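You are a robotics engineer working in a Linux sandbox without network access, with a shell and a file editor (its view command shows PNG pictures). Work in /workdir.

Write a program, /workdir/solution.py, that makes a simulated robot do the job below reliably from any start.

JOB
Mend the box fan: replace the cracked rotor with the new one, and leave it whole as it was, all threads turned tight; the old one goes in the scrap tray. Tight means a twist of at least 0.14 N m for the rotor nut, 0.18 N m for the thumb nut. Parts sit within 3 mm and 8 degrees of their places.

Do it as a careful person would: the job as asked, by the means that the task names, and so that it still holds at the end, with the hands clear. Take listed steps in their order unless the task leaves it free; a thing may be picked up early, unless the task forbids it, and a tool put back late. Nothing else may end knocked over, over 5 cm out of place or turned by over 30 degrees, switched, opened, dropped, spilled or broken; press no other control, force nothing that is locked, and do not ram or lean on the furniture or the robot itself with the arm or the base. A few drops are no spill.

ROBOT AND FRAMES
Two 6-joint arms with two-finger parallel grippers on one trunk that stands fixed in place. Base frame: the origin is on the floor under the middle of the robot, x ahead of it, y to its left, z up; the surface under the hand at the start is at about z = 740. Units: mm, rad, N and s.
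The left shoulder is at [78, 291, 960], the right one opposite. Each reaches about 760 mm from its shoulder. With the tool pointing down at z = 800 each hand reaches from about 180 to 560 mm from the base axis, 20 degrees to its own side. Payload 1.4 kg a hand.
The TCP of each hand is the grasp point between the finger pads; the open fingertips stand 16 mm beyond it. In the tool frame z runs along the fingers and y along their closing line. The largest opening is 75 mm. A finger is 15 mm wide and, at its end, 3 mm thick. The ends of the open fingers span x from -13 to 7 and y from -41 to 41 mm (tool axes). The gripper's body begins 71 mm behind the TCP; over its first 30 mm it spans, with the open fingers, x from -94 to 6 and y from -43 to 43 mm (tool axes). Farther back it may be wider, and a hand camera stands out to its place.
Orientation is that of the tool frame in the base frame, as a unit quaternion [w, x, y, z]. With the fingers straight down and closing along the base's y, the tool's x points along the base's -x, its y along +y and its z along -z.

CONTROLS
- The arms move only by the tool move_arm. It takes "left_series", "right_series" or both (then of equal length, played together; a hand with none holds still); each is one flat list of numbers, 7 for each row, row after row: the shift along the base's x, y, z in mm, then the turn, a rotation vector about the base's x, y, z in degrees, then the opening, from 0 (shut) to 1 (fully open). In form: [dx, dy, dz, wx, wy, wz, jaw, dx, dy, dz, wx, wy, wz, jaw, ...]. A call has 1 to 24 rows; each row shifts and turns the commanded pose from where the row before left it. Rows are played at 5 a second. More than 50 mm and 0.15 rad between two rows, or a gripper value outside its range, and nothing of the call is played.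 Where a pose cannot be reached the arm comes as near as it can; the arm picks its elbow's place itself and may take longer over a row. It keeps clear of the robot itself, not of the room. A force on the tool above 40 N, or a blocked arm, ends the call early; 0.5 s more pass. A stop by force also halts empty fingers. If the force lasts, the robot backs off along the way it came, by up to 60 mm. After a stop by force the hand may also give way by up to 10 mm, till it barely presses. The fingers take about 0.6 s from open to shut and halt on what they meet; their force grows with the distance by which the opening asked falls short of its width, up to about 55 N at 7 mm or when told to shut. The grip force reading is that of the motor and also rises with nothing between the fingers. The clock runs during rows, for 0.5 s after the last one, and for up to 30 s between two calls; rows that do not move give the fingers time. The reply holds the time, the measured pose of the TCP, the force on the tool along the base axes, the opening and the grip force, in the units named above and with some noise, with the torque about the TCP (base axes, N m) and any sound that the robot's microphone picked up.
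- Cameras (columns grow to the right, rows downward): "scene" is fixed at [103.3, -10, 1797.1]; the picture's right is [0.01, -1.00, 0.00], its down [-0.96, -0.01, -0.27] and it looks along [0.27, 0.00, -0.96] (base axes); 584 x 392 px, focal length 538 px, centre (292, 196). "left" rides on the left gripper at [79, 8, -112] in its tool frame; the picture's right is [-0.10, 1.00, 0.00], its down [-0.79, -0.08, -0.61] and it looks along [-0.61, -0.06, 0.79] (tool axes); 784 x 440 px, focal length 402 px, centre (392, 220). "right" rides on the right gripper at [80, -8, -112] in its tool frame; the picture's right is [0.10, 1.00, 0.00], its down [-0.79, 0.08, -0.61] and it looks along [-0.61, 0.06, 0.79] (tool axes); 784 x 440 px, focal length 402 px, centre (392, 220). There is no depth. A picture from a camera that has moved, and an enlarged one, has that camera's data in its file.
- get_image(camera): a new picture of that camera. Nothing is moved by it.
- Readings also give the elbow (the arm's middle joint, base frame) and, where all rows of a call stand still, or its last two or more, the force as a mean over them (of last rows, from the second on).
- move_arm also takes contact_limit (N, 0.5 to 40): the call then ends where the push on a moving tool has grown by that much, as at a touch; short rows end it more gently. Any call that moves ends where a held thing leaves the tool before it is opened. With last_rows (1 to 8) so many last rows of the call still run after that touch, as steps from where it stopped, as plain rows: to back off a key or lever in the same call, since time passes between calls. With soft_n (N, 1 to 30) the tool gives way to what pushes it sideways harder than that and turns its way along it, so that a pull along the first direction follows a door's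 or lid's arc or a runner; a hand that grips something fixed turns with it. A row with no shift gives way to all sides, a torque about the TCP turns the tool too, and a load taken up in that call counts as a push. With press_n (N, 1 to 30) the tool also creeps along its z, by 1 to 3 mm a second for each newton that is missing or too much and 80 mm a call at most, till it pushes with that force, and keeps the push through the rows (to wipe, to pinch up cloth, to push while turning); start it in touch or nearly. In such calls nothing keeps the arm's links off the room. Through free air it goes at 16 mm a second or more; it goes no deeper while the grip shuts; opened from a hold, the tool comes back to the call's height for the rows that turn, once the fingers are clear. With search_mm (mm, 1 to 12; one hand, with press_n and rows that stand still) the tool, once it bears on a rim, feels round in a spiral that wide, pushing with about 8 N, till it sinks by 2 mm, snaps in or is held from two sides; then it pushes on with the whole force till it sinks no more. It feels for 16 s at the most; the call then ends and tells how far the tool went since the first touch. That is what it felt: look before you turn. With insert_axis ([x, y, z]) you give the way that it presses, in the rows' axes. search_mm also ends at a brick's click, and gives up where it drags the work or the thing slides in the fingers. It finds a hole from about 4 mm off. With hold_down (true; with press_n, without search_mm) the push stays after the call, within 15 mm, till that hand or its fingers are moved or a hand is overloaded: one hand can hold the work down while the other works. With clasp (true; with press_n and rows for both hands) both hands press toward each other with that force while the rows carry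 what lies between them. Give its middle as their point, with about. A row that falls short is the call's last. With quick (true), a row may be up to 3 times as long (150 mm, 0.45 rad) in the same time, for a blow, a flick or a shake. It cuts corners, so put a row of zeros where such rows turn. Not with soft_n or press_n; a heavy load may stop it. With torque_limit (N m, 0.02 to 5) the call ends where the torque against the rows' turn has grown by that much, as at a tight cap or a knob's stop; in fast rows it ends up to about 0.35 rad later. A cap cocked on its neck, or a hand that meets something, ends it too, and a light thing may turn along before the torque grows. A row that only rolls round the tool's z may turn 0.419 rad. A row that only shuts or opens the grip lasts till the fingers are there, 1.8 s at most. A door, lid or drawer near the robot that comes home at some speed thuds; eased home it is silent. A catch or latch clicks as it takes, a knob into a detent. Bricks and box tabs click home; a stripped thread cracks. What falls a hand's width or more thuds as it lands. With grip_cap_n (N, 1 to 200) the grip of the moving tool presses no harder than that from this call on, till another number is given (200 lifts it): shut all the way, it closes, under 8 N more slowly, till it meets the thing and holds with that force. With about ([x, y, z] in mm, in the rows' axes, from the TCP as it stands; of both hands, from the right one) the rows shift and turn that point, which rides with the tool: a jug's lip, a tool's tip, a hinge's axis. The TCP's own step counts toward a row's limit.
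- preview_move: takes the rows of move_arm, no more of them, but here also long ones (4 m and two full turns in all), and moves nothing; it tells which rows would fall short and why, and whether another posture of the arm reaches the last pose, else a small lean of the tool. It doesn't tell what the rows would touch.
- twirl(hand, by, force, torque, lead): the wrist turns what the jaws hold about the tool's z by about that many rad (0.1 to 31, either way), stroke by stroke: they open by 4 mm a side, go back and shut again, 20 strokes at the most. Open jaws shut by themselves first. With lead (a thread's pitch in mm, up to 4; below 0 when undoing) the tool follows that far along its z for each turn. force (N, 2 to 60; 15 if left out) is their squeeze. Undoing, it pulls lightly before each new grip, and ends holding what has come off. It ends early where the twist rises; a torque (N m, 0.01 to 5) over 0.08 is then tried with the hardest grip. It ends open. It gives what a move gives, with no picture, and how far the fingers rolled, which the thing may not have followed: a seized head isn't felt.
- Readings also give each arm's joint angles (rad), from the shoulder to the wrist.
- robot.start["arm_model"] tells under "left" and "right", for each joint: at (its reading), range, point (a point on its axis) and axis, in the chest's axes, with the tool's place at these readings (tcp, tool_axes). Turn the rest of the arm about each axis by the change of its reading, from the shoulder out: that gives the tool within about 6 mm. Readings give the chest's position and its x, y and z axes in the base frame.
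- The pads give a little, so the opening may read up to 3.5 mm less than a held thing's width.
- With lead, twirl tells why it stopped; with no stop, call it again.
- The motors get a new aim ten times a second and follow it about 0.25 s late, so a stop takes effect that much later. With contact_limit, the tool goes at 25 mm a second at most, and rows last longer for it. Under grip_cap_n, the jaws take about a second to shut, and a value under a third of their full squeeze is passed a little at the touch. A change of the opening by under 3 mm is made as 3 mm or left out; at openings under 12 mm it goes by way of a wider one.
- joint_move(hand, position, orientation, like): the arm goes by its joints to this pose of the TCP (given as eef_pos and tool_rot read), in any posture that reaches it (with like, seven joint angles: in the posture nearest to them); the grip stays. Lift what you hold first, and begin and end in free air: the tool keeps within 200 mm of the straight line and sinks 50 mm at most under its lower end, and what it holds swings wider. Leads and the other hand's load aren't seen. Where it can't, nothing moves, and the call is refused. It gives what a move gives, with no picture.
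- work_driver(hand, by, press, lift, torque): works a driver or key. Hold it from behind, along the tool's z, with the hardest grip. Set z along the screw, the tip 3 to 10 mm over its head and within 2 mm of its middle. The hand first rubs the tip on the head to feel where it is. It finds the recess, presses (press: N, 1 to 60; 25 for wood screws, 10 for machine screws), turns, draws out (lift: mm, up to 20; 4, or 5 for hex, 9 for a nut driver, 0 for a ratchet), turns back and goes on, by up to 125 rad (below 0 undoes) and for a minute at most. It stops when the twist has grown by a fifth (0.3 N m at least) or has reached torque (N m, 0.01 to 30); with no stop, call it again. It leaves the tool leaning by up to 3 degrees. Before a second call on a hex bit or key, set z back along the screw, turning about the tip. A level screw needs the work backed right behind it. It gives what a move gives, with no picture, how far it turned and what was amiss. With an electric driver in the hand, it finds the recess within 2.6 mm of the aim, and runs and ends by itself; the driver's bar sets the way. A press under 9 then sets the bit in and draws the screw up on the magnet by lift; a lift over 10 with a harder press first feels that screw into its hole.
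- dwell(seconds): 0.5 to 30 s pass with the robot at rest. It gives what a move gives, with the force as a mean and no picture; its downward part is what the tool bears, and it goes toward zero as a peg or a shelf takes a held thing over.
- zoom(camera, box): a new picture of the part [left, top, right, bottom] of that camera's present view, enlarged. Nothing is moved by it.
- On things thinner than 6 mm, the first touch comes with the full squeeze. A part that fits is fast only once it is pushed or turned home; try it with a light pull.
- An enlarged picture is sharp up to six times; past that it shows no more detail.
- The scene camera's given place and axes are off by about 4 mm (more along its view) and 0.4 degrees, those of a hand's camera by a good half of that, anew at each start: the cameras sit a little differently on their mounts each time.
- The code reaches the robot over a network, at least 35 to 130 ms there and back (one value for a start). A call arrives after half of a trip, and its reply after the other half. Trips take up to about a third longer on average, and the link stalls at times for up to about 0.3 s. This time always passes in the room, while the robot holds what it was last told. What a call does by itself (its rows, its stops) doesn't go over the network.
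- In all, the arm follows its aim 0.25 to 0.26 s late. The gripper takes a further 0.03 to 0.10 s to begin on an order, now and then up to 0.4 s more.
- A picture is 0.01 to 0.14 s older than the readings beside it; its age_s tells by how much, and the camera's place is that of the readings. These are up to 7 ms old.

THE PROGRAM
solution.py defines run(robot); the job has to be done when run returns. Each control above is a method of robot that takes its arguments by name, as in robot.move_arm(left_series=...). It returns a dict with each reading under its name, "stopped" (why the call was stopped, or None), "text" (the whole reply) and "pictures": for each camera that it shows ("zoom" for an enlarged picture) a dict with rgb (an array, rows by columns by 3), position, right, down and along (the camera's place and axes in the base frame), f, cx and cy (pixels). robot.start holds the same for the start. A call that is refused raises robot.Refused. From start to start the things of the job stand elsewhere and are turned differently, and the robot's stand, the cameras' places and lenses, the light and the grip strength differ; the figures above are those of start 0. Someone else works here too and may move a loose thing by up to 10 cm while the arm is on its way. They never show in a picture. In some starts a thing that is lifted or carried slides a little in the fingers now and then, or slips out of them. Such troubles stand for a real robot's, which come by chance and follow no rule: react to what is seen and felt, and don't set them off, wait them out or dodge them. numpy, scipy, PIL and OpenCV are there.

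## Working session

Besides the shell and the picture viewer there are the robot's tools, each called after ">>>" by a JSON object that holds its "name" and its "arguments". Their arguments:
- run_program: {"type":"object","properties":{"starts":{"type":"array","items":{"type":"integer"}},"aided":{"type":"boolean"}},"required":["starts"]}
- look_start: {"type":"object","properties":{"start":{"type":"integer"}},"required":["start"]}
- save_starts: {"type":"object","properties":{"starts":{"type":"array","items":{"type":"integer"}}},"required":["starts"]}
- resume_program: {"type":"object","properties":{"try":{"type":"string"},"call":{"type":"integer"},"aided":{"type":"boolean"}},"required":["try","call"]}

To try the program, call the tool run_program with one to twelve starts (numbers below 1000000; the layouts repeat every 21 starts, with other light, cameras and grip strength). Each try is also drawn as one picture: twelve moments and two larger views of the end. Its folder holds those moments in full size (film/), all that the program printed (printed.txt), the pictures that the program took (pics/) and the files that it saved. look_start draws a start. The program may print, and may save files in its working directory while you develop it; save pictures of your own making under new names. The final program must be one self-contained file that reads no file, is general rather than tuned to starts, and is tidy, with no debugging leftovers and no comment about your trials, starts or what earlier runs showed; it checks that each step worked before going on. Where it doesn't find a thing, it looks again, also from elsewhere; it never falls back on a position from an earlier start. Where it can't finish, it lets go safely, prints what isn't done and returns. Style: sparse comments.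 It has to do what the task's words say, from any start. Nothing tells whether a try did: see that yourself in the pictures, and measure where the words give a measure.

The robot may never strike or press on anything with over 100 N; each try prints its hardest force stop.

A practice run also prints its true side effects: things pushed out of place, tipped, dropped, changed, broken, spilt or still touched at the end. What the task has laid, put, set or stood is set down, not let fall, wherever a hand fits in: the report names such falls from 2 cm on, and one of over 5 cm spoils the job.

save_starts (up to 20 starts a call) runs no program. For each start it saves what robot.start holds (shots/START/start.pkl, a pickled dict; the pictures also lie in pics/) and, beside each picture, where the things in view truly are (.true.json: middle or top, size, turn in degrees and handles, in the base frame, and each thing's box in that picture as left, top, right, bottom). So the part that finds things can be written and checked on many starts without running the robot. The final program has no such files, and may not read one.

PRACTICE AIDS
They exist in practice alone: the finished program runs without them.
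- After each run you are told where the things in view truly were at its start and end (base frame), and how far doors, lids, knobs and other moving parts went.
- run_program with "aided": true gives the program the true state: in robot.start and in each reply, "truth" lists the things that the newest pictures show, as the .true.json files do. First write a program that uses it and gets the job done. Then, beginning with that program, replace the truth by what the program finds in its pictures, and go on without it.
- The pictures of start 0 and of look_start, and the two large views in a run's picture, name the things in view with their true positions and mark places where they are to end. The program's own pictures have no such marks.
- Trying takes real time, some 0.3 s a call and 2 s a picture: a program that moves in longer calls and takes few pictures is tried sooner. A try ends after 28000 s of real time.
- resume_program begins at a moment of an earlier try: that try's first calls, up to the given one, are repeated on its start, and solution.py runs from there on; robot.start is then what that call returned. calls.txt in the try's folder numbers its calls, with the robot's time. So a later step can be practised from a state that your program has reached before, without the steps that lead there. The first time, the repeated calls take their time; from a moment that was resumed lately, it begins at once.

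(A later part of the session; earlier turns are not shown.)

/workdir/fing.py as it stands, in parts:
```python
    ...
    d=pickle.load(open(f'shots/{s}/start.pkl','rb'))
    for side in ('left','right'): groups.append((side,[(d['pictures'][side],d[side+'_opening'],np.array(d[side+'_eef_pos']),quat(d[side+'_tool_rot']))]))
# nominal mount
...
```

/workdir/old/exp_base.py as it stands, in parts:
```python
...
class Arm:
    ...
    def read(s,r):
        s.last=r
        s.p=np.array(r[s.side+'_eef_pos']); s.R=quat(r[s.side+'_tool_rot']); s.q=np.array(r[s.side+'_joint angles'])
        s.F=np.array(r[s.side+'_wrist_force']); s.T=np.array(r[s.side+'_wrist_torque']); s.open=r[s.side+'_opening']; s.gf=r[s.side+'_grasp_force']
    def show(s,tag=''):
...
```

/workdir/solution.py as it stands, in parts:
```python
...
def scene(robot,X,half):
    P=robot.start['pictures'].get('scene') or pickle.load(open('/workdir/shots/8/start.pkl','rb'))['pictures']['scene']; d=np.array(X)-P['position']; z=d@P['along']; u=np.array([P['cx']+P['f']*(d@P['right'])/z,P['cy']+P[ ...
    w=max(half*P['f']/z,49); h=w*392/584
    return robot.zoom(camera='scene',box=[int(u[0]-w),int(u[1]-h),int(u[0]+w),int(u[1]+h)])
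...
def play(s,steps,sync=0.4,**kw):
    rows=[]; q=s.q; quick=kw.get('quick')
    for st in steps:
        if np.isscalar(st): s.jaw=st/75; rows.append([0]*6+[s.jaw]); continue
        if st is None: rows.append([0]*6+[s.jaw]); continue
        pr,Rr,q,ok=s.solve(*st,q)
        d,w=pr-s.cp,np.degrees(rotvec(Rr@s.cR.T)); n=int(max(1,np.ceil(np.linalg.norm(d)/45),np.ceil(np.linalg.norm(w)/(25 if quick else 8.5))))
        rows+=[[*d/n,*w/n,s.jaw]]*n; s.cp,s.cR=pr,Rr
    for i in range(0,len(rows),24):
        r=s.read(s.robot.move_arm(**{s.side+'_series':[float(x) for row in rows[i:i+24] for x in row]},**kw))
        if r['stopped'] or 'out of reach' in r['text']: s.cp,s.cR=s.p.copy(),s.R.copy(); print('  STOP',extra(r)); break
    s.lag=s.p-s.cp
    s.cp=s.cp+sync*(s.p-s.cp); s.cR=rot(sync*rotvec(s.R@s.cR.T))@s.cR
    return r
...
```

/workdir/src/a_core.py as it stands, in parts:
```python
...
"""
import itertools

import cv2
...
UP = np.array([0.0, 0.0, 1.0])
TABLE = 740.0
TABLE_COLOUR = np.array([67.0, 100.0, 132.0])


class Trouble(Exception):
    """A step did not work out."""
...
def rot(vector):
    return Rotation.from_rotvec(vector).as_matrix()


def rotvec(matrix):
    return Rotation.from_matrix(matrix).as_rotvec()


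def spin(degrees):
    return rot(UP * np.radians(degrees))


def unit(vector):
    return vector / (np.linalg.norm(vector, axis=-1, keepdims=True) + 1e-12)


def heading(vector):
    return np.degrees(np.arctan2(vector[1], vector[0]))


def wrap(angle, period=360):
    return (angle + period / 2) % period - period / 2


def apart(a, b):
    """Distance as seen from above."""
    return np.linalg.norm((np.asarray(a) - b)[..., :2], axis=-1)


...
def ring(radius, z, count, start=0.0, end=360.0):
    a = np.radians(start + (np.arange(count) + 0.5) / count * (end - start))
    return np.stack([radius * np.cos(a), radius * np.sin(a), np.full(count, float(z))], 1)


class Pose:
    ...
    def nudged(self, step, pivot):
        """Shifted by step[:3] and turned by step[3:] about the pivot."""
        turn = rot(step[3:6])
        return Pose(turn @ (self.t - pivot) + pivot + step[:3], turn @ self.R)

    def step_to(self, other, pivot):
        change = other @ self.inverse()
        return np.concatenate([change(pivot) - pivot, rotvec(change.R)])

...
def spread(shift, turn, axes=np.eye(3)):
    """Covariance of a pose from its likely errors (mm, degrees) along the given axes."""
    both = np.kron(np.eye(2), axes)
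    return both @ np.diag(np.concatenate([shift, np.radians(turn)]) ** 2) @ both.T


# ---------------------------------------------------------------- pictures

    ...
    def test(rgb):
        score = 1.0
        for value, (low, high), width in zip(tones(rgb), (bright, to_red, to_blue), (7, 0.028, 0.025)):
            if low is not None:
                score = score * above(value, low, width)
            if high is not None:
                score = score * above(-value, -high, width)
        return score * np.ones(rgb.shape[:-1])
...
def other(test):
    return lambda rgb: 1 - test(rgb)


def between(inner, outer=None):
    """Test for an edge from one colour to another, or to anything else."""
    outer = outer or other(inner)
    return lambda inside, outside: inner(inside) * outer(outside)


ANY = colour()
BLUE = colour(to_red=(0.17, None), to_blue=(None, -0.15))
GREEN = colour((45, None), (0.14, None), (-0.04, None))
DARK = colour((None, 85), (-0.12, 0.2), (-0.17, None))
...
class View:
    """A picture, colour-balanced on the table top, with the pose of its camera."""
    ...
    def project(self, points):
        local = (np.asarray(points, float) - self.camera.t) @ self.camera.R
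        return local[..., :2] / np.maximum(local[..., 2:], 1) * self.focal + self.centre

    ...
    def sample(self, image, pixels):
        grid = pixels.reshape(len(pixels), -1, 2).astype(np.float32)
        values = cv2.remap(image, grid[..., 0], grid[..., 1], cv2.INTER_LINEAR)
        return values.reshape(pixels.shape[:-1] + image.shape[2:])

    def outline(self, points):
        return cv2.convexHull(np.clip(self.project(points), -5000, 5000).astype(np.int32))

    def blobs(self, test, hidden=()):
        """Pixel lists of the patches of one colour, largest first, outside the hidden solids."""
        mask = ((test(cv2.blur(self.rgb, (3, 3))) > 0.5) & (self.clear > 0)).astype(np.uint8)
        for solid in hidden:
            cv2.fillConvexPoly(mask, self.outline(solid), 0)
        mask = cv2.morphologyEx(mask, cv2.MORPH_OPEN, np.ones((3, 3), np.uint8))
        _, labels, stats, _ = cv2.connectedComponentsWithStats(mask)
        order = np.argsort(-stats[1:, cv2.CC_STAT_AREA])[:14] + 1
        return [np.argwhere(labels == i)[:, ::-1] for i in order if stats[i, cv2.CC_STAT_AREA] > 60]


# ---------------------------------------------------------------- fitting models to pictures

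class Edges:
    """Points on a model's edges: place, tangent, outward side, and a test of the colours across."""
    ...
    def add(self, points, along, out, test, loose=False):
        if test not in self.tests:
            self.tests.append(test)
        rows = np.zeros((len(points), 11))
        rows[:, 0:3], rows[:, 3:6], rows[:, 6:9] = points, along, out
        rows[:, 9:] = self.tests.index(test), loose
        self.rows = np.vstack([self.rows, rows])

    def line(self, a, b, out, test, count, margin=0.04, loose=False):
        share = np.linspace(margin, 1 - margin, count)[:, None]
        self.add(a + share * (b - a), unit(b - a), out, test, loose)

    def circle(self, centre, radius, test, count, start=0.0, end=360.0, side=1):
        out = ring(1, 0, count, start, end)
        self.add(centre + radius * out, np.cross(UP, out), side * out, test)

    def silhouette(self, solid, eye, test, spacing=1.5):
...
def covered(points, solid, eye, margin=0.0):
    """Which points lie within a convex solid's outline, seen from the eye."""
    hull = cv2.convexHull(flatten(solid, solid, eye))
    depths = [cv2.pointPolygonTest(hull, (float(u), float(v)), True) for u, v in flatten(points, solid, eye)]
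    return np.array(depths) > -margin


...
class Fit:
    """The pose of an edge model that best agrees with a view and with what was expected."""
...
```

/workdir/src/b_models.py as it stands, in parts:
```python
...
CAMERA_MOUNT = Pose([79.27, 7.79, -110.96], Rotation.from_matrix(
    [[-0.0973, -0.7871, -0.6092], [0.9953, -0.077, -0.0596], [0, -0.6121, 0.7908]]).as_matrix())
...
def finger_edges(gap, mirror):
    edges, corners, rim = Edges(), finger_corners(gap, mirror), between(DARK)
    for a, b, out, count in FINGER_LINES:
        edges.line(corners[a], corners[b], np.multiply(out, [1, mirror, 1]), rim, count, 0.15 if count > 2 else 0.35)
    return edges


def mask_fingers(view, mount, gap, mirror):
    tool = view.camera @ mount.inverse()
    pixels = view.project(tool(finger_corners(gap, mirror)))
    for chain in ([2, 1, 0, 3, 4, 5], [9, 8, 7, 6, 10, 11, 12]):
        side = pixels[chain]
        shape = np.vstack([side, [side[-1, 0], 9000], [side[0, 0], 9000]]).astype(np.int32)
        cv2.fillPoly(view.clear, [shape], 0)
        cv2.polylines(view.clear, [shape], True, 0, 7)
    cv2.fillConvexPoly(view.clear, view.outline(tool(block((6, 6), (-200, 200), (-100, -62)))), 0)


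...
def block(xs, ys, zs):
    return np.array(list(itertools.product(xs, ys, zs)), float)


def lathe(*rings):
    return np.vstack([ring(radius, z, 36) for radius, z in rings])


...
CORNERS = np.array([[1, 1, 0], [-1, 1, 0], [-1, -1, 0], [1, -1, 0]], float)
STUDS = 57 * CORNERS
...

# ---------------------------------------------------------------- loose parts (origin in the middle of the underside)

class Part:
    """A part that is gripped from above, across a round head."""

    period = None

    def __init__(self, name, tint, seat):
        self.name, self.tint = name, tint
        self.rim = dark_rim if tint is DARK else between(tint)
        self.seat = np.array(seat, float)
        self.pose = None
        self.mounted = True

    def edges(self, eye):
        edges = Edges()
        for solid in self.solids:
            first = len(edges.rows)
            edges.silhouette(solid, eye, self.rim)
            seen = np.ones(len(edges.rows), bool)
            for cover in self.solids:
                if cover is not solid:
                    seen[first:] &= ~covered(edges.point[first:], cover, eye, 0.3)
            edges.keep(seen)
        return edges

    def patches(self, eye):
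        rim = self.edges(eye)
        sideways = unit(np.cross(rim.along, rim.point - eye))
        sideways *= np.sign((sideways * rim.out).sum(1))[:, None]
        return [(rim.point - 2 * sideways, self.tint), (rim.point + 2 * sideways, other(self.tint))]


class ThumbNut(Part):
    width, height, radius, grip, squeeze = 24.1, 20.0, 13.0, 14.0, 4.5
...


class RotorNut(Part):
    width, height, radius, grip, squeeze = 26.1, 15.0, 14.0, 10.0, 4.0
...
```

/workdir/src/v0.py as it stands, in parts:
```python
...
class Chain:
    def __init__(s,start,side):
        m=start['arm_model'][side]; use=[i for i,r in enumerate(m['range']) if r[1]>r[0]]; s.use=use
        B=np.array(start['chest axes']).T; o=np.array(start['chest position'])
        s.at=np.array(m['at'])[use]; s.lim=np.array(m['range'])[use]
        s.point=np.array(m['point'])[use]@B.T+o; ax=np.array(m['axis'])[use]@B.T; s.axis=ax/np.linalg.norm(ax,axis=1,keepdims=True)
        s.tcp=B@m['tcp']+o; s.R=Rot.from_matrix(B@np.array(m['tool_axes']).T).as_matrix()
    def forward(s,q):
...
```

```bash
cd /workdir && python3 - <<'E'
s=open('src/a_core.py').read()
s=s.replace("import itertools\n","import copy\nimport itertools\n")
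a=s.index("    def blobs(")
b=s.index("# ---------------------------------------------------------------- fitting")
s=s[:a]+'''    def without(self, solids):
        view = copy.copy(self)
        view.clear = self.clear.copy()
        for solid in solids:
            if ((solid - self.camera.t) @ self.camera.R[:, 2]).max() > 20:
                cv2.fillConvexPoly(view.clear, self.outline(solid), 0)
        return view

    def chart(self, test, z):
        """How well each place of the table's grid, raised to z, matches a colour, and whether it is in view."""
        pixels = self.project(GRID + UP * z)
        seen = (self.sample(self.clear, pixels) > 0.99) & (apart(GRID, self.camera.t) < 2.5 * (self.camera.t[2] - z))
        return (test(self.sample(cv2.blur(self.rgb, (3, 3)), pixels)) * seen).astype(np.float32), seen

    def spots(self, test, z, inner, outer, count=5):
        """Places where a disc of one colour stands out from the band around it, best first."""
        match, seen = self.chart(test, z)
        reach = int(outer[1] / CELL) + 1
        radius = CELL * np.hypot(*np.mgrid[-reach:reach + 1, -reach:reach + 1])
        score = 0
        for sign, kernel in ((1, radius <= inner), (-1, (radius >= outer[0]) & (radius <= outer[1]))):
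            kernel = (kernel / kernel.sum()).astype(np.float32)
            share = cv2.filter2D(seen.astype(np.float32), -1, kernel)
            score = score + sign * cv2.filter2D(match, -1, kernel) / np.maximum(share, 0.7 if sign > 0 else 0.3)
        places = []
        while len(places) < count and score.max() > 0.35:
            places.append(GRID[np.unravel_index(score.argmax(), score.shape)] + UP * z)
            score[apart(GRID, places[-1]) < outer[0]] = 0
        return places


'''+s[b:]
s=s.replace('''TABLE_COLOUR = np.array([67.0, 100.0, 132.0])
''','''TABLE_COLOUR = np.array([67.0, 100.0, 132.0])
CELL = 2.5
GRID = np.stack(np.meshgrid(np.arange(120, 760, CELL), np.arange(-700, 700, CELL), [0], indexing="ij"), -1)[:, :, 0]
''')
open('src/a_core.py','w').write(s)
s=open('src/b_models.py').read()
s=s[:s.index("# ---------------------------------------------------------------- loose parts")]
s=s.replace('''    tool = view.camera @ mount.inverse()
''','''    tool = view.camera @ mount.inverse()
''')
s+='''# ---------------------------------------------------------------- loose parts (origin in the middle of the underside)

class Part:
    """A thing on the table or in the fan. The parts of the fan are gripped from above, across a round head.

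    width: what the fingers read on the head; grip: its height; squeeze: how much less is asked of the fingers;
    mark: height, radius and surrounding band of the patch of colour by which it is found;
    period: the turn that makes it look the same; stem: how far it slides down its stud or shaft.
    """

    period = 0
    squeeze = 4.5

    def __init__(self, name, tint, seat=(0, 0, 0), mounted=True):
        self.name, self.tint = name, tint
        self.rim = dark_rim if tint is DARK else between(tint)
        self.seat, self.mounted = np.array(seat, float), mounted
        self.pose, self.lost = None, not mounted

    def edges(self, eye):
        edges = Edges()
        for solid in self.solids:
            first = len(edges.rows)
            edges.silhouette(solid, eye, self.rim, max(1.5, self.radius / 25))
            seen = np.ones(len(edges.rows), bool)
            for cover in self.solids:
                if cover is not solid:
                    seen[first:] &= ~covered(edges.point[first:], cover, eye, 0.3)
            edges.keep(seen)
        return edges

    def patches(self, eye):
        rim = self.edges(eye)
        sideways = unit(np.cross(rim.along, rim.point - eye)) * self.radius / 7
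        sideways *= np.sign((sideways * rim.out).sum(1))[:, None]
        return [(rim.point - sideways, self.tint), (rim.point + sideways, other(self.tint))]


class Nut(Part):
    """Right-hand thread of 1 mm pitch; it rests on the thread's start at `travel` over its seat."""

    travel, stem, radius = 6.0, 6.0, 14.0


class ThumbNut(Nut):
    width, height, grip, twist = 24.1, 20.0, 14.0, 0.18
    mark = (14, 10, (27, 34))
    solids = [lathe((12.7, 9.7), (12.7, 18.9), (11.9, 19.7)), lathe((8.1, 0), (8.1, 9))]


class RotorNut(Nut):
    width, height, grip, twist = 26.1, 15.0, 9.8, 0.14
    mark = (8, 11, (25, 32))
    solids = [lathe((12.7, 0), (13.6, 0.8), (13.6, 14), (12.6, 15))]


class Rotor(Part):
    width, height, grip, radius, stem, period = 34.3, 22.0, 21.3, 57.0, 34.0, 360 / 7
    mark = (7, 46, (64, 76))
    hub = lathe((18, 0), (18, 21), (17, 22))
    blade = np.array([spin(angle) @ [radius, 0, z] for radius, angle, z in [
        (18, 6.0, 10.3), (33, 13.0, 10.8), (47.9, 16.5, 10.8), (54.7, 12.9, 9.6), (57, 7.7, 8.1),
        (57, -8.3, 4.3), (55, -14.4, 2.7), (48.1, -22.1, 1.3), (33, -26.0, 1.4), (18, -31.5, 1.5)]])
    blades = np.einsum("kij,nj->kni", [spin(k * 360 / 7) for k in range(7)], blade)
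    solids = [hub, *blades]

    def edges(self, eye):
        edges = Edges()
        for blade in self.blades:
            for a, b in zip(blade, blade[1:]):
                edges.line(a, b, unit((a + b) / 2 - blade.mean(0)), self.rim, int(apart(a, b) / 3.5) + 1, 0.2)
        edges.keep(~covered(edges.point, self.hub, eye, 1))
        edges.circle(UP * 22, 17, between(ANY, ANY), 24)
        return edges

    def patches(self, eye):
        inner = np.vstack([blade.mean(0) + 0.7 * (blade - blade.mean(0)) for blade in self.blades])
        gaps = np.vstack([ring(62, 6, 42), ring(50, 6, 7, -3, 357), ring(55, 6, 7, -1, 359)])
        return [(np.vstack([inner, ring(12, 22, 12)]), self.tint),
                (gaps[~covered(gaps, self.hub, eye, 1)], other(self.tint))]


class Guard(Part):
    width, height, grip, radius, stem, period, squeeze = 28.2, 14.0, 13.0, 90.0, 15.0, 90.0, 6.0
    mark = (9, 11, (26, 34))
    knob = lathe((15, 0), (15, 12.3), (14, 13.3))
    eyelet = lathe((8.5, 0), (8.5, 3))
    solids = [knob, *(eyelet + STUDS[:, None])]

    def edges(self, eye):
        edges, metal = Edges(), between(other(BLUE), ANY)
        wires = np.vstack([ring(radius, 2.75, 36) for radius in (62.9, 50.9, 38.9)])
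        along = unit(np.cross(UP, wires))
        for side in (-1, 1):
            out = side * unit(np.cross(along, wires - eye))
            edges.add(wires + 0.62 * out, along, out, metal)
        for stud in STUDS:
            edges.circle(stud + 3 * UP, 8.5, metal, 28)
            edges.circle(stud + 3 * UP, 3.5, metal, 12, side=-1)
        edges.keep(~covered(edges.point, self.knob, eye, 1))
        edges.silhouette(self.knob, eye, self.rim)
        return edges

    def patches(self, eye):
        return [(np.vstack([ring(12, 13, 16), ring(6, 13, 6), ring(15, 5, 8, heading(eye) - 60, heading(eye) + 60)]), GREEN),
                (np.vstack([ring(6.2, 3, 12) + stud for stud in STUDS]), other(BLUE)),
                (np.vstack([ring(13, 1.5, 12) + stud for stud in STUDS]), BLUE)]


class Tray(Part):
    height, radius, floor, period = 35.0, 115.0, 4.0, 90.0
    mark = (20, 75, (125, 140))
    solids = [np.vstack([lathe((6, 0), (7, 35)) + 78 * corner for corner in CORNERS])]
'''
open('src/b_models.py','w').write(s)
E
cat > src/c_arm.py <<'E'


# ---------------------------------------------------------------- the arms

GRIP = Pose([-1.5, 0, 10])
FULL_GAP = 75.0
CARRY_HEIGHT = TABLE + 122
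SHELF_FRONT, SHELF_TOP = 178.0, 900.0


def aim(point, yaw, pitch):
    """Pose of the grip point, the fingers down and the wrist leaning by pitch toward the camera's side."""
    return Pose(point, spin(yaw) @ rot([0, -np.radians(pitch), 0]) @ np.diag([-1.0, 1, -1]))


def tool_yaw(pose):
    return heading(pose.R[:, 1]) - 90


def hand_shape(gap):
    """Points on the outside of the open fingers, the gripper's body and the camera."""
    side = gap / 2 + 4
    finger = np.array([[6, side, 17], [-9, side, 12], [6, side + 5, -12], [-30, side + 3, -12],
                       [6, side + 24, -56], [-55, side + 5, -40]])
    body = block((6, -44, -94), (-48, 0, 48), (-68,))
    camera = block((-24, 24), (-28, 0, 28), (-24, 24)) + CAMERA_MOUNT.t * [1, 0, 1]
    return np.vstack([finger, finger * [1, -1, 1], body, camera]) - GRIP.t


class Chain:
    """Kinematics of one arm, up to the grip point."""

    def __init__(self, start, side):
        model = start["arm_model"][side]
        chest = Pose(start["chest position"], np.array(start["chest axes"]).T)
        self.used = [i for i, (low, high) in enumerate(model["range"]) if high > low]
        self.home = np.array(model["at"])[self.used]
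        self.limits = np.array(model["range"])[self.used]
        self.points = chest(model["point"])[self.used]
        self.axes = unit(np.array(model["axis"])[self.used] @ chest.R.T)
        self.grip = chest @ Pose(model["tcp"], rot(rotvec(np.array(model["tool_axes"]).T))) @ GRIP

    def forward(self, joints):
        """The grip's pose and its Jacobian."""
        link, axes, points = Pose(), [], []
        for axis, point, turn in zip(self.axes, self.points, rot(self.axes * (joints - self.home)[:, None])):
            axes.append(link.R @ axis)
            points.append(link(point))
            link = link @ Pose(point - turn @ point, turn)
        pose = link @ self.grip
        return pose, np.vstack([np.cross(axes, pose.t - points).T, np.transpose(axes)])

    def inverse(self, goal, joints):
        scale = np.array([1, 1, 1, 200, 200, 200])
        for _ in range(30):
            pose, jacobian = self.forward(joints)
            miss, jacobian = pose.step_to(goal, pose.t) * scale, jacobian * scale[:, None]
            if np.linalg.norm(miss) < 0.1:
                break
            step = np.linalg.solve(jacobian.T @ jacobian + 25 * np.eye(6), jacobian.T @ miss)
            joints = joints + step / max(1, np.abs(step).max() / 0.4)
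        inside = (joints > self.limits[:, 0] + 0.08).all() and (joints < self.limits[:, 1] - 0.08).all()
        return joints, np.linalg.norm(miss) < 0.5 and inside and joints[2] > 0.45


class Drift:
    """Kalman filter of how the true grip pose, taken against the fan's case, differs from the reading.

    States: offset, slope and play of each joint; shift of the tool; shift and turn of the base; the case's slack.
    """

    PLAY = np.radians([0.2, 0.12, 0.15, 0.15, 0.15, 0.2])
    SLACK = np.array([0.7, 0.7, np.radians(0.5)])
    MIDDLE = np.array([0.7, 0.7, 1.3, 1.1, 1.57, 0.5])

    def __init__(self, chain):
        self.chain, self.last, self.pivot = chain, chain.home, np.zeros(3)
        self.state = np.zeros(28)
        self.cov = np.diag(np.concatenate([np.radians([1.5, 1.5, 1.5, 2.5, 2, 3] + [0.3] * 6), self.PLAY,
                                           [1, 1, 1, 20, 20, 5, np.radians(3)], self.SLACK]) ** 2)

    def memory(self, joints):
        return np.exp(-np.abs(joints - self.last) / 0.25)

    def correct(self, reading, joints):
        """The likely true pose, and its slopes by the states."""
        offset, slope, play, tool, base, slack = np.split(self.state, [6, 12, 18, 21, 25])
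        lever = joints - self.MIDDLE
        plain, _ = self.chain.forward(joints)
        bent, jacobian = self.chain.forward(joints + offset + slope * lever + play * self.memory(joints))
        pose = Pose(reading.t + bent.t - plain.t + bent.R @ tool, bent.R @ plain.R.T @ reading.R)
        pose = pose.nudged(np.array([*(base[:2] + slack[:2]), base[2], 0, 0, base[3] + slack[2]]), self.pivot)
        frame = np.column_stack([np.eye(6, 3), np.concatenate([np.cross(UP, pose.t - self.pivot), UP])])
        return pose, np.hstack([jacobian, jacobian * lever, jacobian, np.eye(6, 3) @ bent.R, frame, frame[:, [0, 1, 3]]])

    def advance(self, reading, joints):
        """Let play and slack wander; returns the covariance of the pose."""
        keep = np.concatenate([np.ones(12), self.memory(joints), np.ones(7), np.full(3, 0.85)])
        size = np.concatenate([np.zeros(12), self.PLAY, np.zeros(7), self.SLACK])
        self.state, self.last = self.state * keep, joints
        self.cov = self.cov * np.outer(keep, keep) + np.diag((1.1 - keep ** 2) * size ** 2)
        slopes = self.correct(reading, joints)[1]
        return slopes @ self.cov @ slopes.T

    def learn(self, reading, joints, seen, seen_cov):
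        for _ in range(3):
            pose, slopes = self.correct(reading, joints)
            prior = slopes @ self.cov @ slopes.T
            gain = self.cov @ slopes.T @ np.linalg.inv(prior)
            self.state = self.state + gain @ pose.step_to(seen, pose.t)
        shrink = np.eye(28) - gain @ slopes
        self.cov = shrink @ self.cov @ shrink.T + gain @ seen_cov @ gain.T


class Hand:
    def __init__(self, robot, side):
        self.robot, self.side, self.mirror = robot, side, 1 if side == "left" else -1
        self.chain = Chain(robot.start, side)
        self.drift = Drift(self.chain)
        flip = np.diag([1, self.mirror, 1])
        self.mount = Pose(flip @ CAMERA_MOUNT.t, flip @ CAMERA_MOUNT.R @ np.diag([self.mirror, 1, 1]))
        self.read(robot.start)
        self.command, self.asked_gap = self.reading, FULL_GAP
        self.gain, self.resting = None, False
        self.part, self.hold = None, None

    def read(self, reply):
        w, x, y, z = reply[self.side + "_tool_rot"]
        self.reading = Pose(reply[self.side + "_eef_pos"], Rotation.from_quat([x, y, z, w]).as_matrix()) @ GRIP
        self.joints = np.array(reply[self.side + "_joint angles"])[self.chain.used]
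        self.gap, self.squeeze = reply[self.side + "_opening"], reply[self.side + "_grasp_force"]
        self.twist = reply[self.side + "_wrist_torque"][2]

    @property
    def pose(self):
        return self.drift.correct(self.reading, self.joints)[0]

    @property
    def camera(self):
        return self.pose @ GRIP.inverse() @ self.mount

    def bearing(self, point):
        return heading(point - self.chain.points[0])

    def distance(self, point):
        return apart(point, self.chain.points[0])

    def grips(self, part):
        return self.squeeze > 8 and abs(self.gap - part.width) < 2.5

    def solve(self, goal, joints=None):
        """The reading at which the grip is truly at the goal, its joints, and whether the arm can go there."""
        reading = goal
        if joints is None:
            joints = self.chain.inverse(aim(goal.t, self.bearing(goal.t), 20), self.chain.home)[0]
        for _ in range(3):
            joints, fine = self.chain.inverse(reading, joints)
            error = self.drift.correct(reading, joints)[0] @ reading.inverse()
            reading = error.inverse() @ goal
        camera = (reading @ GRIP.inverse() @ self.mount).t
        return reading, joints, fine and (camera[0] > SHELF_FRONT or camera[2] > SHELF_TOP)

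    def reaches(self, *goals):
        return all(self.distance(goal.t) < 640 and self.solve(goal)[2] for goal in goals)

    def sweep(self, point, pitch):
        """The range of yaw through which the tool can turn about an upright axis."""
        middle, ends = self.bearing(point), []
        _, start, fine = self.solve(aim(point, middle, pitch))
        for step in (-6, 6):
            joints, yaw, going = start, middle, fine
            while going and abs(yaw - middle) < 107:
                _, joints, going = self.solve(aim(point, yaw + step, pitch), joints)
                yaw += step * going
            ends.append(yaw)
        return ends

    def path(self, start, goal, step=45.0, turn=8.0):
        yaws = [self.bearing(p.t) + wrap(tool_yaw(p) - self.bearing(p.t)) for p in (start, goal)]
        lean = spin(-yaws[0]) @ start.R
        bend = rotvec(spin(-yaws[1]) @ goal.R @ lean.T)
        angle = np.hypot(yaws[1] - yaws[0], np.degrees(np.linalg.norm(bend)))
        count = int(np.ceil(max(np.linalg.norm(goal.t - start.t) / step, angle / turn, 0.5)))
        return [Pose(start.t + s * (goal.t - start.t), spin(yaws[0] + s * (yaws[1] - yaws[0])) @ rot(s * bend) @ lean)
                for s in np.arange(1, count + 1) / count]

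    def play(self, steps, **options):
        """Play poses and finger gaps. Returns whether a limit given in the options ended the move."""
        rows, joints = [], self.joints
        for step in steps:
            move, count = np.zeros(6), 1
            if isinstance(step, Pose):
                goal, joints, _ = self.solve(step, joints)
                before, after = self.command @ GRIP.inverse(), goal @ GRIP.inverse()
                move = before.step_to(after, before.t) * np.repeat([1, 180 / np.pi], 3)
                count = int(max(np.linalg.norm(move[:3]) / 49, np.linalg.norm(move[3:]) / 8.5)
                            / (3 if options.get("quick") else 1)) + 1
                self.command = goal
            else:
                self.asked_gap = step
            rows += [[*(move / count), self.asked_gap / FULL_GAP]] * count
        self.resting = False
        for first in range(0, len(rows), 24):
            reply = self.robot.move_arm(**{self.side + "_series": np.ravel(rows[first:first + 24]).tolist()}, **options)
            self.read(reply)
            if reply["stopped"] or "out of reach" in reply["text"]:
                self.command, self.asked_gap = self.reading, rows[first][6] * FULL_GAP
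                if "was asked" in (reply["stopped"] or "") or "torque" in (reply["stopped"] or ""):
                    return True
                raise Trouble(reply["stopped"] or "a pose is out of reach")
        return False

    def go(self, goal, step=45.0, **options):
        return self.play(self.path(self.pose, goal, step, 22 if options.get("quick") else 8), **options)

    def travel(self, goal, gap=None):
        """Up, across and down to a pose in free air."""
        start, steps = self.pose, [] if gap is None or gap == self.asked_gap else [gap]
        route = [start, goal]
        if apart(start.t, goal.t) > 12 or abs(wrap(tool_yaw(start) - tool_yaw(goal))) > 10:
            route[1:1] = [p + UP * max(0, CARRY_HEIGHT - p.t[2]) for p in (start, goal)]
        for a, b in zip(route, route[1:]):
            if np.linalg.norm(a.step_to(b, a.t)) > 1e-3:
                steps += self.path(a, b, 45, 8 if self.part else 20)
        self.play(steps, quick=not self.part)
        self.catch_up(0.5)

    def catch_up(self, share):
        """Take the lag of the free tool into account from now on."""
        self.command = self.command.nudged(share * self.command.step_to(self.reading, self.command.t), self.command.t)

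    def settle(self, goal, within=0.6, tries=4):
        for _ in range(tries):
            miss = self.pose.step_to(goal, goal.t)
            if np.linalg.norm(miss[:2]) < within and abs(miss[2]) < 1.5 * within and np.linalg.norm(miss[3:]) < 0.006:
                return
            self.catch_up(0.7)
            self.go(goal)

    def rest(self):
        if not self.resting:
            self.travel(aim([270, 430 * self.mirror, TABLE + 190], 0, 15))
            self.resting = True

    def look(self, fingers=False):
        reply = self.robot.get_image(camera=self.side)
        self.read(reply)
        view = View(reply["pictures"][self.side], self.camera, self.gain)
        self.gain = view.gain
        if not fingers:
            mask_fingers(view, self.mount, self.gap, self.mirror)
        return view

    def calibrate(self):
        """Find from the fingers' outline how the camera sits on its mount."""
        view = self.look(fingers=True)
        view.camera = self.mount
        fit = Fit(view, lambda eye: finger_edges(self.gap, self.mirror), Pose(), spread([2.5] * 3, [0.17] * 3),
                  self.mount.t, reaches=(22, 14, 8, 4, 2, 2))
        if fit.share > 0.6:
            self.mount = fit.pose.inverse() @ self.mount
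        return fit.share > 0.6
E
cat > t3.py <<'E'
from dev import *
import time
class R: pass
r=R(); r.start=pickle.load(open('shots/0/start.pkl','rb'))
for side in ('left','right'):
    h=Hand(r,side); s=h.mirror
    print(side,h.chain.points[0],h.pose.t,tool_yaw(h.pose))
    for p,y,pi in (((340,s*120,940),-s*15,-8),((330,s*330,940),0,-8),((400,s*250,960),-s*35,0),((330,s*120,940),-s*15,0),((330,s*330,940),0,0),((300,s*150,940),-s*15,-5),((270,s*430,930),0,15),((400,s*400,930),s*10,5)):
        t=time.time(); print(p,y,pi,h.solve(aim(p,y,pi))[1:],time.time()-t)
t=time.time(); print(h.sweep(np.array([415,-33,825.]),15),time.time()-t)
for n in range(21):
    T=json.load(open(glob.glob('shots/%d/pics/*right.true.json'%n)[0]))['things']+json.load(open(glob.glob('shots/%d/pics/*left.true.json'%n)[0]))['things']+json.load(open(glob.glob('shots/%d/pics/*scene.true.json'%n)[0]))['things']
    D={t['name']:t for t in T if 'centre' in t}
    print(n,*[(k[-7:],D[k]['centre'][:2],D[k]['yaw']) for k in ('box fan case','new rotor','box fan leaflet') if k in D])
E
python3 t3.py
```

```text
left [ 60.26 299.89 919.1 ] [294.06 162.49 971.41] -0.2291807498643692
(340, 120, 940) -15 -8 (array([0.52, 0.53, 1.3 , 1.44, 1.54, 0.26]), np.True_) 0.0073316097259521484
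(330, 330, 940) 0 -8 (array([-0.09,  0.3 ,  1.63,  1.35,  1.58, -0.09]), np.True_) 0.006981849670410156
(400, 250, 960) -35 0 (array([ 0.2 ,  0.43,  1.34,  1.37,  1.57, -0.42]), np.True_) 0.006589174270629883
(330, 120, 940) -15 0 (array([0.55, 0.36, 1.52, 1.26, 1.57, 0.29]), np.True_) 0.004206657409667969
(330, 330, 940) 0 0 (array([-0.1 ,  0.16,  1.77,  1.21,  1.57, -0.1 ]), np.True_) 0.003033876419067383
(300, 150, 940) -15 -5 (array([0.51, 0.28, 1.64, 1.3 , 1.55, 0.25]), np.True_) 0.005510807037353516
(270, 430, 930) 0 15 (array([-0.57, -0.16,  2.12,  0.96,  1.43, -0.55]), np.True_) 0.005536317825317383
(400, 400, 930) 10 5 (array([-0.28,  0.4 ,  1.49,  1.16,  1.56, -0.1 ]), np.True_) 0.0042841434478759766
right [  60.14 -300.11  919.1 ] [ 309.02 -131.98  993.9 ] 0.11470611204498482
(340, -120, 940) 15 -8 (array([0.52, 0.53, 1.3 , 1.45, 1.54, 0.26]), np.True_) 0.003975391387939453
(330, -330, 940) 0 -8 (array([-0.09,  0.3 ,  1.63,  1.35,  1.58, -0.09]), np.True_) 0.004358530044555664
(400, -250, 960) 35 0 (array([ 0.2 ,  0.43,  1.34,  1.37,  1.57, -0.41]), np.True_) 0.0046002864837646484
(330, -120, 940) 15 0 (array([0.55, 0.36, 1.52, 1.26, 1.57, 0.29]), np.True_) 0.004945516586303711
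(330, -330, 940) 0 0 (array([-0.1 ,  0.16,  1.77,  1.21,  1.57, -0.1 ]), np.True_) 0.004625082015991211
(300, -150, 940) 15 -5 (array([0.51, 0.28, 1.64, 1.31, 1.55, 0.25]), np.True_) 0.004865169525146484
(270, -430, 930) 0 15 (array([-0.56, -0.16,  2.12,  0.96,  1.43, -0.55]), np.True_) 0.005362272262573242
(400, -400, 930) -10 5 (array([-0.28,  0.4 ,  1.49,  1.16,  1.56, -0.1 ]), np.True_) 0.004028797149658203
[np.float64(-71.03030847532617), np.float64(144.96969152467383)] 0.0972752571105957
0 ('an case', [358.0, 10.0], -90.0) ('w rotor', [364.0, 324.0], -42.0) ('leaflet', [663.0, 91.0], -76.0)
1 ('an case', [458.0, 110.0], -90.0) ('w rotor', [418.0, 445.0], -68.0) ('leaflet', [726.0, 103.0], -92.0)
2 ('an case', [458.0, -90.0], -90.0) ('w rotor', [368.0, 110.0], -25.0)
3 ('an case', [408.0, 10.0], -90.0) ('w rotor', [481.0, 230.0], -29.0) ('leaflet', [709.0, -99.0], -82.0)
4 ('an case', [458.0, -40.0], -90.0) ('w rotor', [509.0, 155.0], 42.0)
5 ('an case', [408.0, -40.0], -90.0) ('w rotor', [416.0, 127.0], 66.0)
6 ('an case', [358.0, -40.0], -90.0) ('w rotor', [302.0, 187.0], 84.0) ('leaflet', [623.0, 3.0], -92.0)
7 ('an case', [458.0, 10.0], -90.0) ('w rotor', [327.0, 175.0], 84.0) ('leaflet', [717.0, 123.0], -103.0)
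8 ('an case', [358.0, -90.0], -90.0) ('w rotor', [370.0, 128.0], -102.0) ('leaflet', [629.0, 19.0], -86.0)
9 ('an case', [358.0, -40.0], -90.0) ('w rotor', [394.0, 146.0], 110.0) ('leaflet', [675.0, -164.0], -96.0)
10 ('an case', [358.0, 10.0], -90.0) ('w rotor', [425.0, 189.0], 64.0) ('leaflet', [674.0, -60.0], -97.0)
11 ('an case', [458.0, 10.0], -90.0) ('w rotor', [610.0, 287.0], -78.0)
12 ('an case', [358.0, 110.0], -90.0) ('w rotor', [367.0, 334.0], 116.0) ('leaflet', [662.0, 3.0], -89.0)
13 ('an case', [358.0, -40.0], -90.0) ('w rotor', [364.0, 128.0], 141.0) ('leaflet', [584.0, 11.0], -86.0)
14 ('an case', [408.0, 60.0], -90.0) ('w rotor', [323.0, 263.0], -16.0) ('leaflet', [677.0, 78.0], -89.0)
15 ('an case', [458.0, -40.0], -90.0) ('w rotor', [523.0, 147.0], -35.0)
16 ('an case', [358.0, -40.0], -90.0) ('w rotor', [350.0, 169.0], -150.0) ('leaflet', [646.0, 35.0], -90.0)
17 ('an case', [408.0, 110.0], -90.0) ('w rotor', [503.0, 279.0], 80.0) ('leaflet', [710.0, 83.0], -92.0)
18 ('an case', [458.0, -90.0], -90.0) ('w rotor', [381.0, 89.0], -142.0)
19 ('an case', [358.0, 60.0], -90.0) ('w rotor', [363.0, 256.0], -137.0) ('leaflet', [656.0, -43.0], -94.0)
20 ('an case', [458.0, 10.0], -90.0) ('w rotor', [487.0, 184.0], -91.0)
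```

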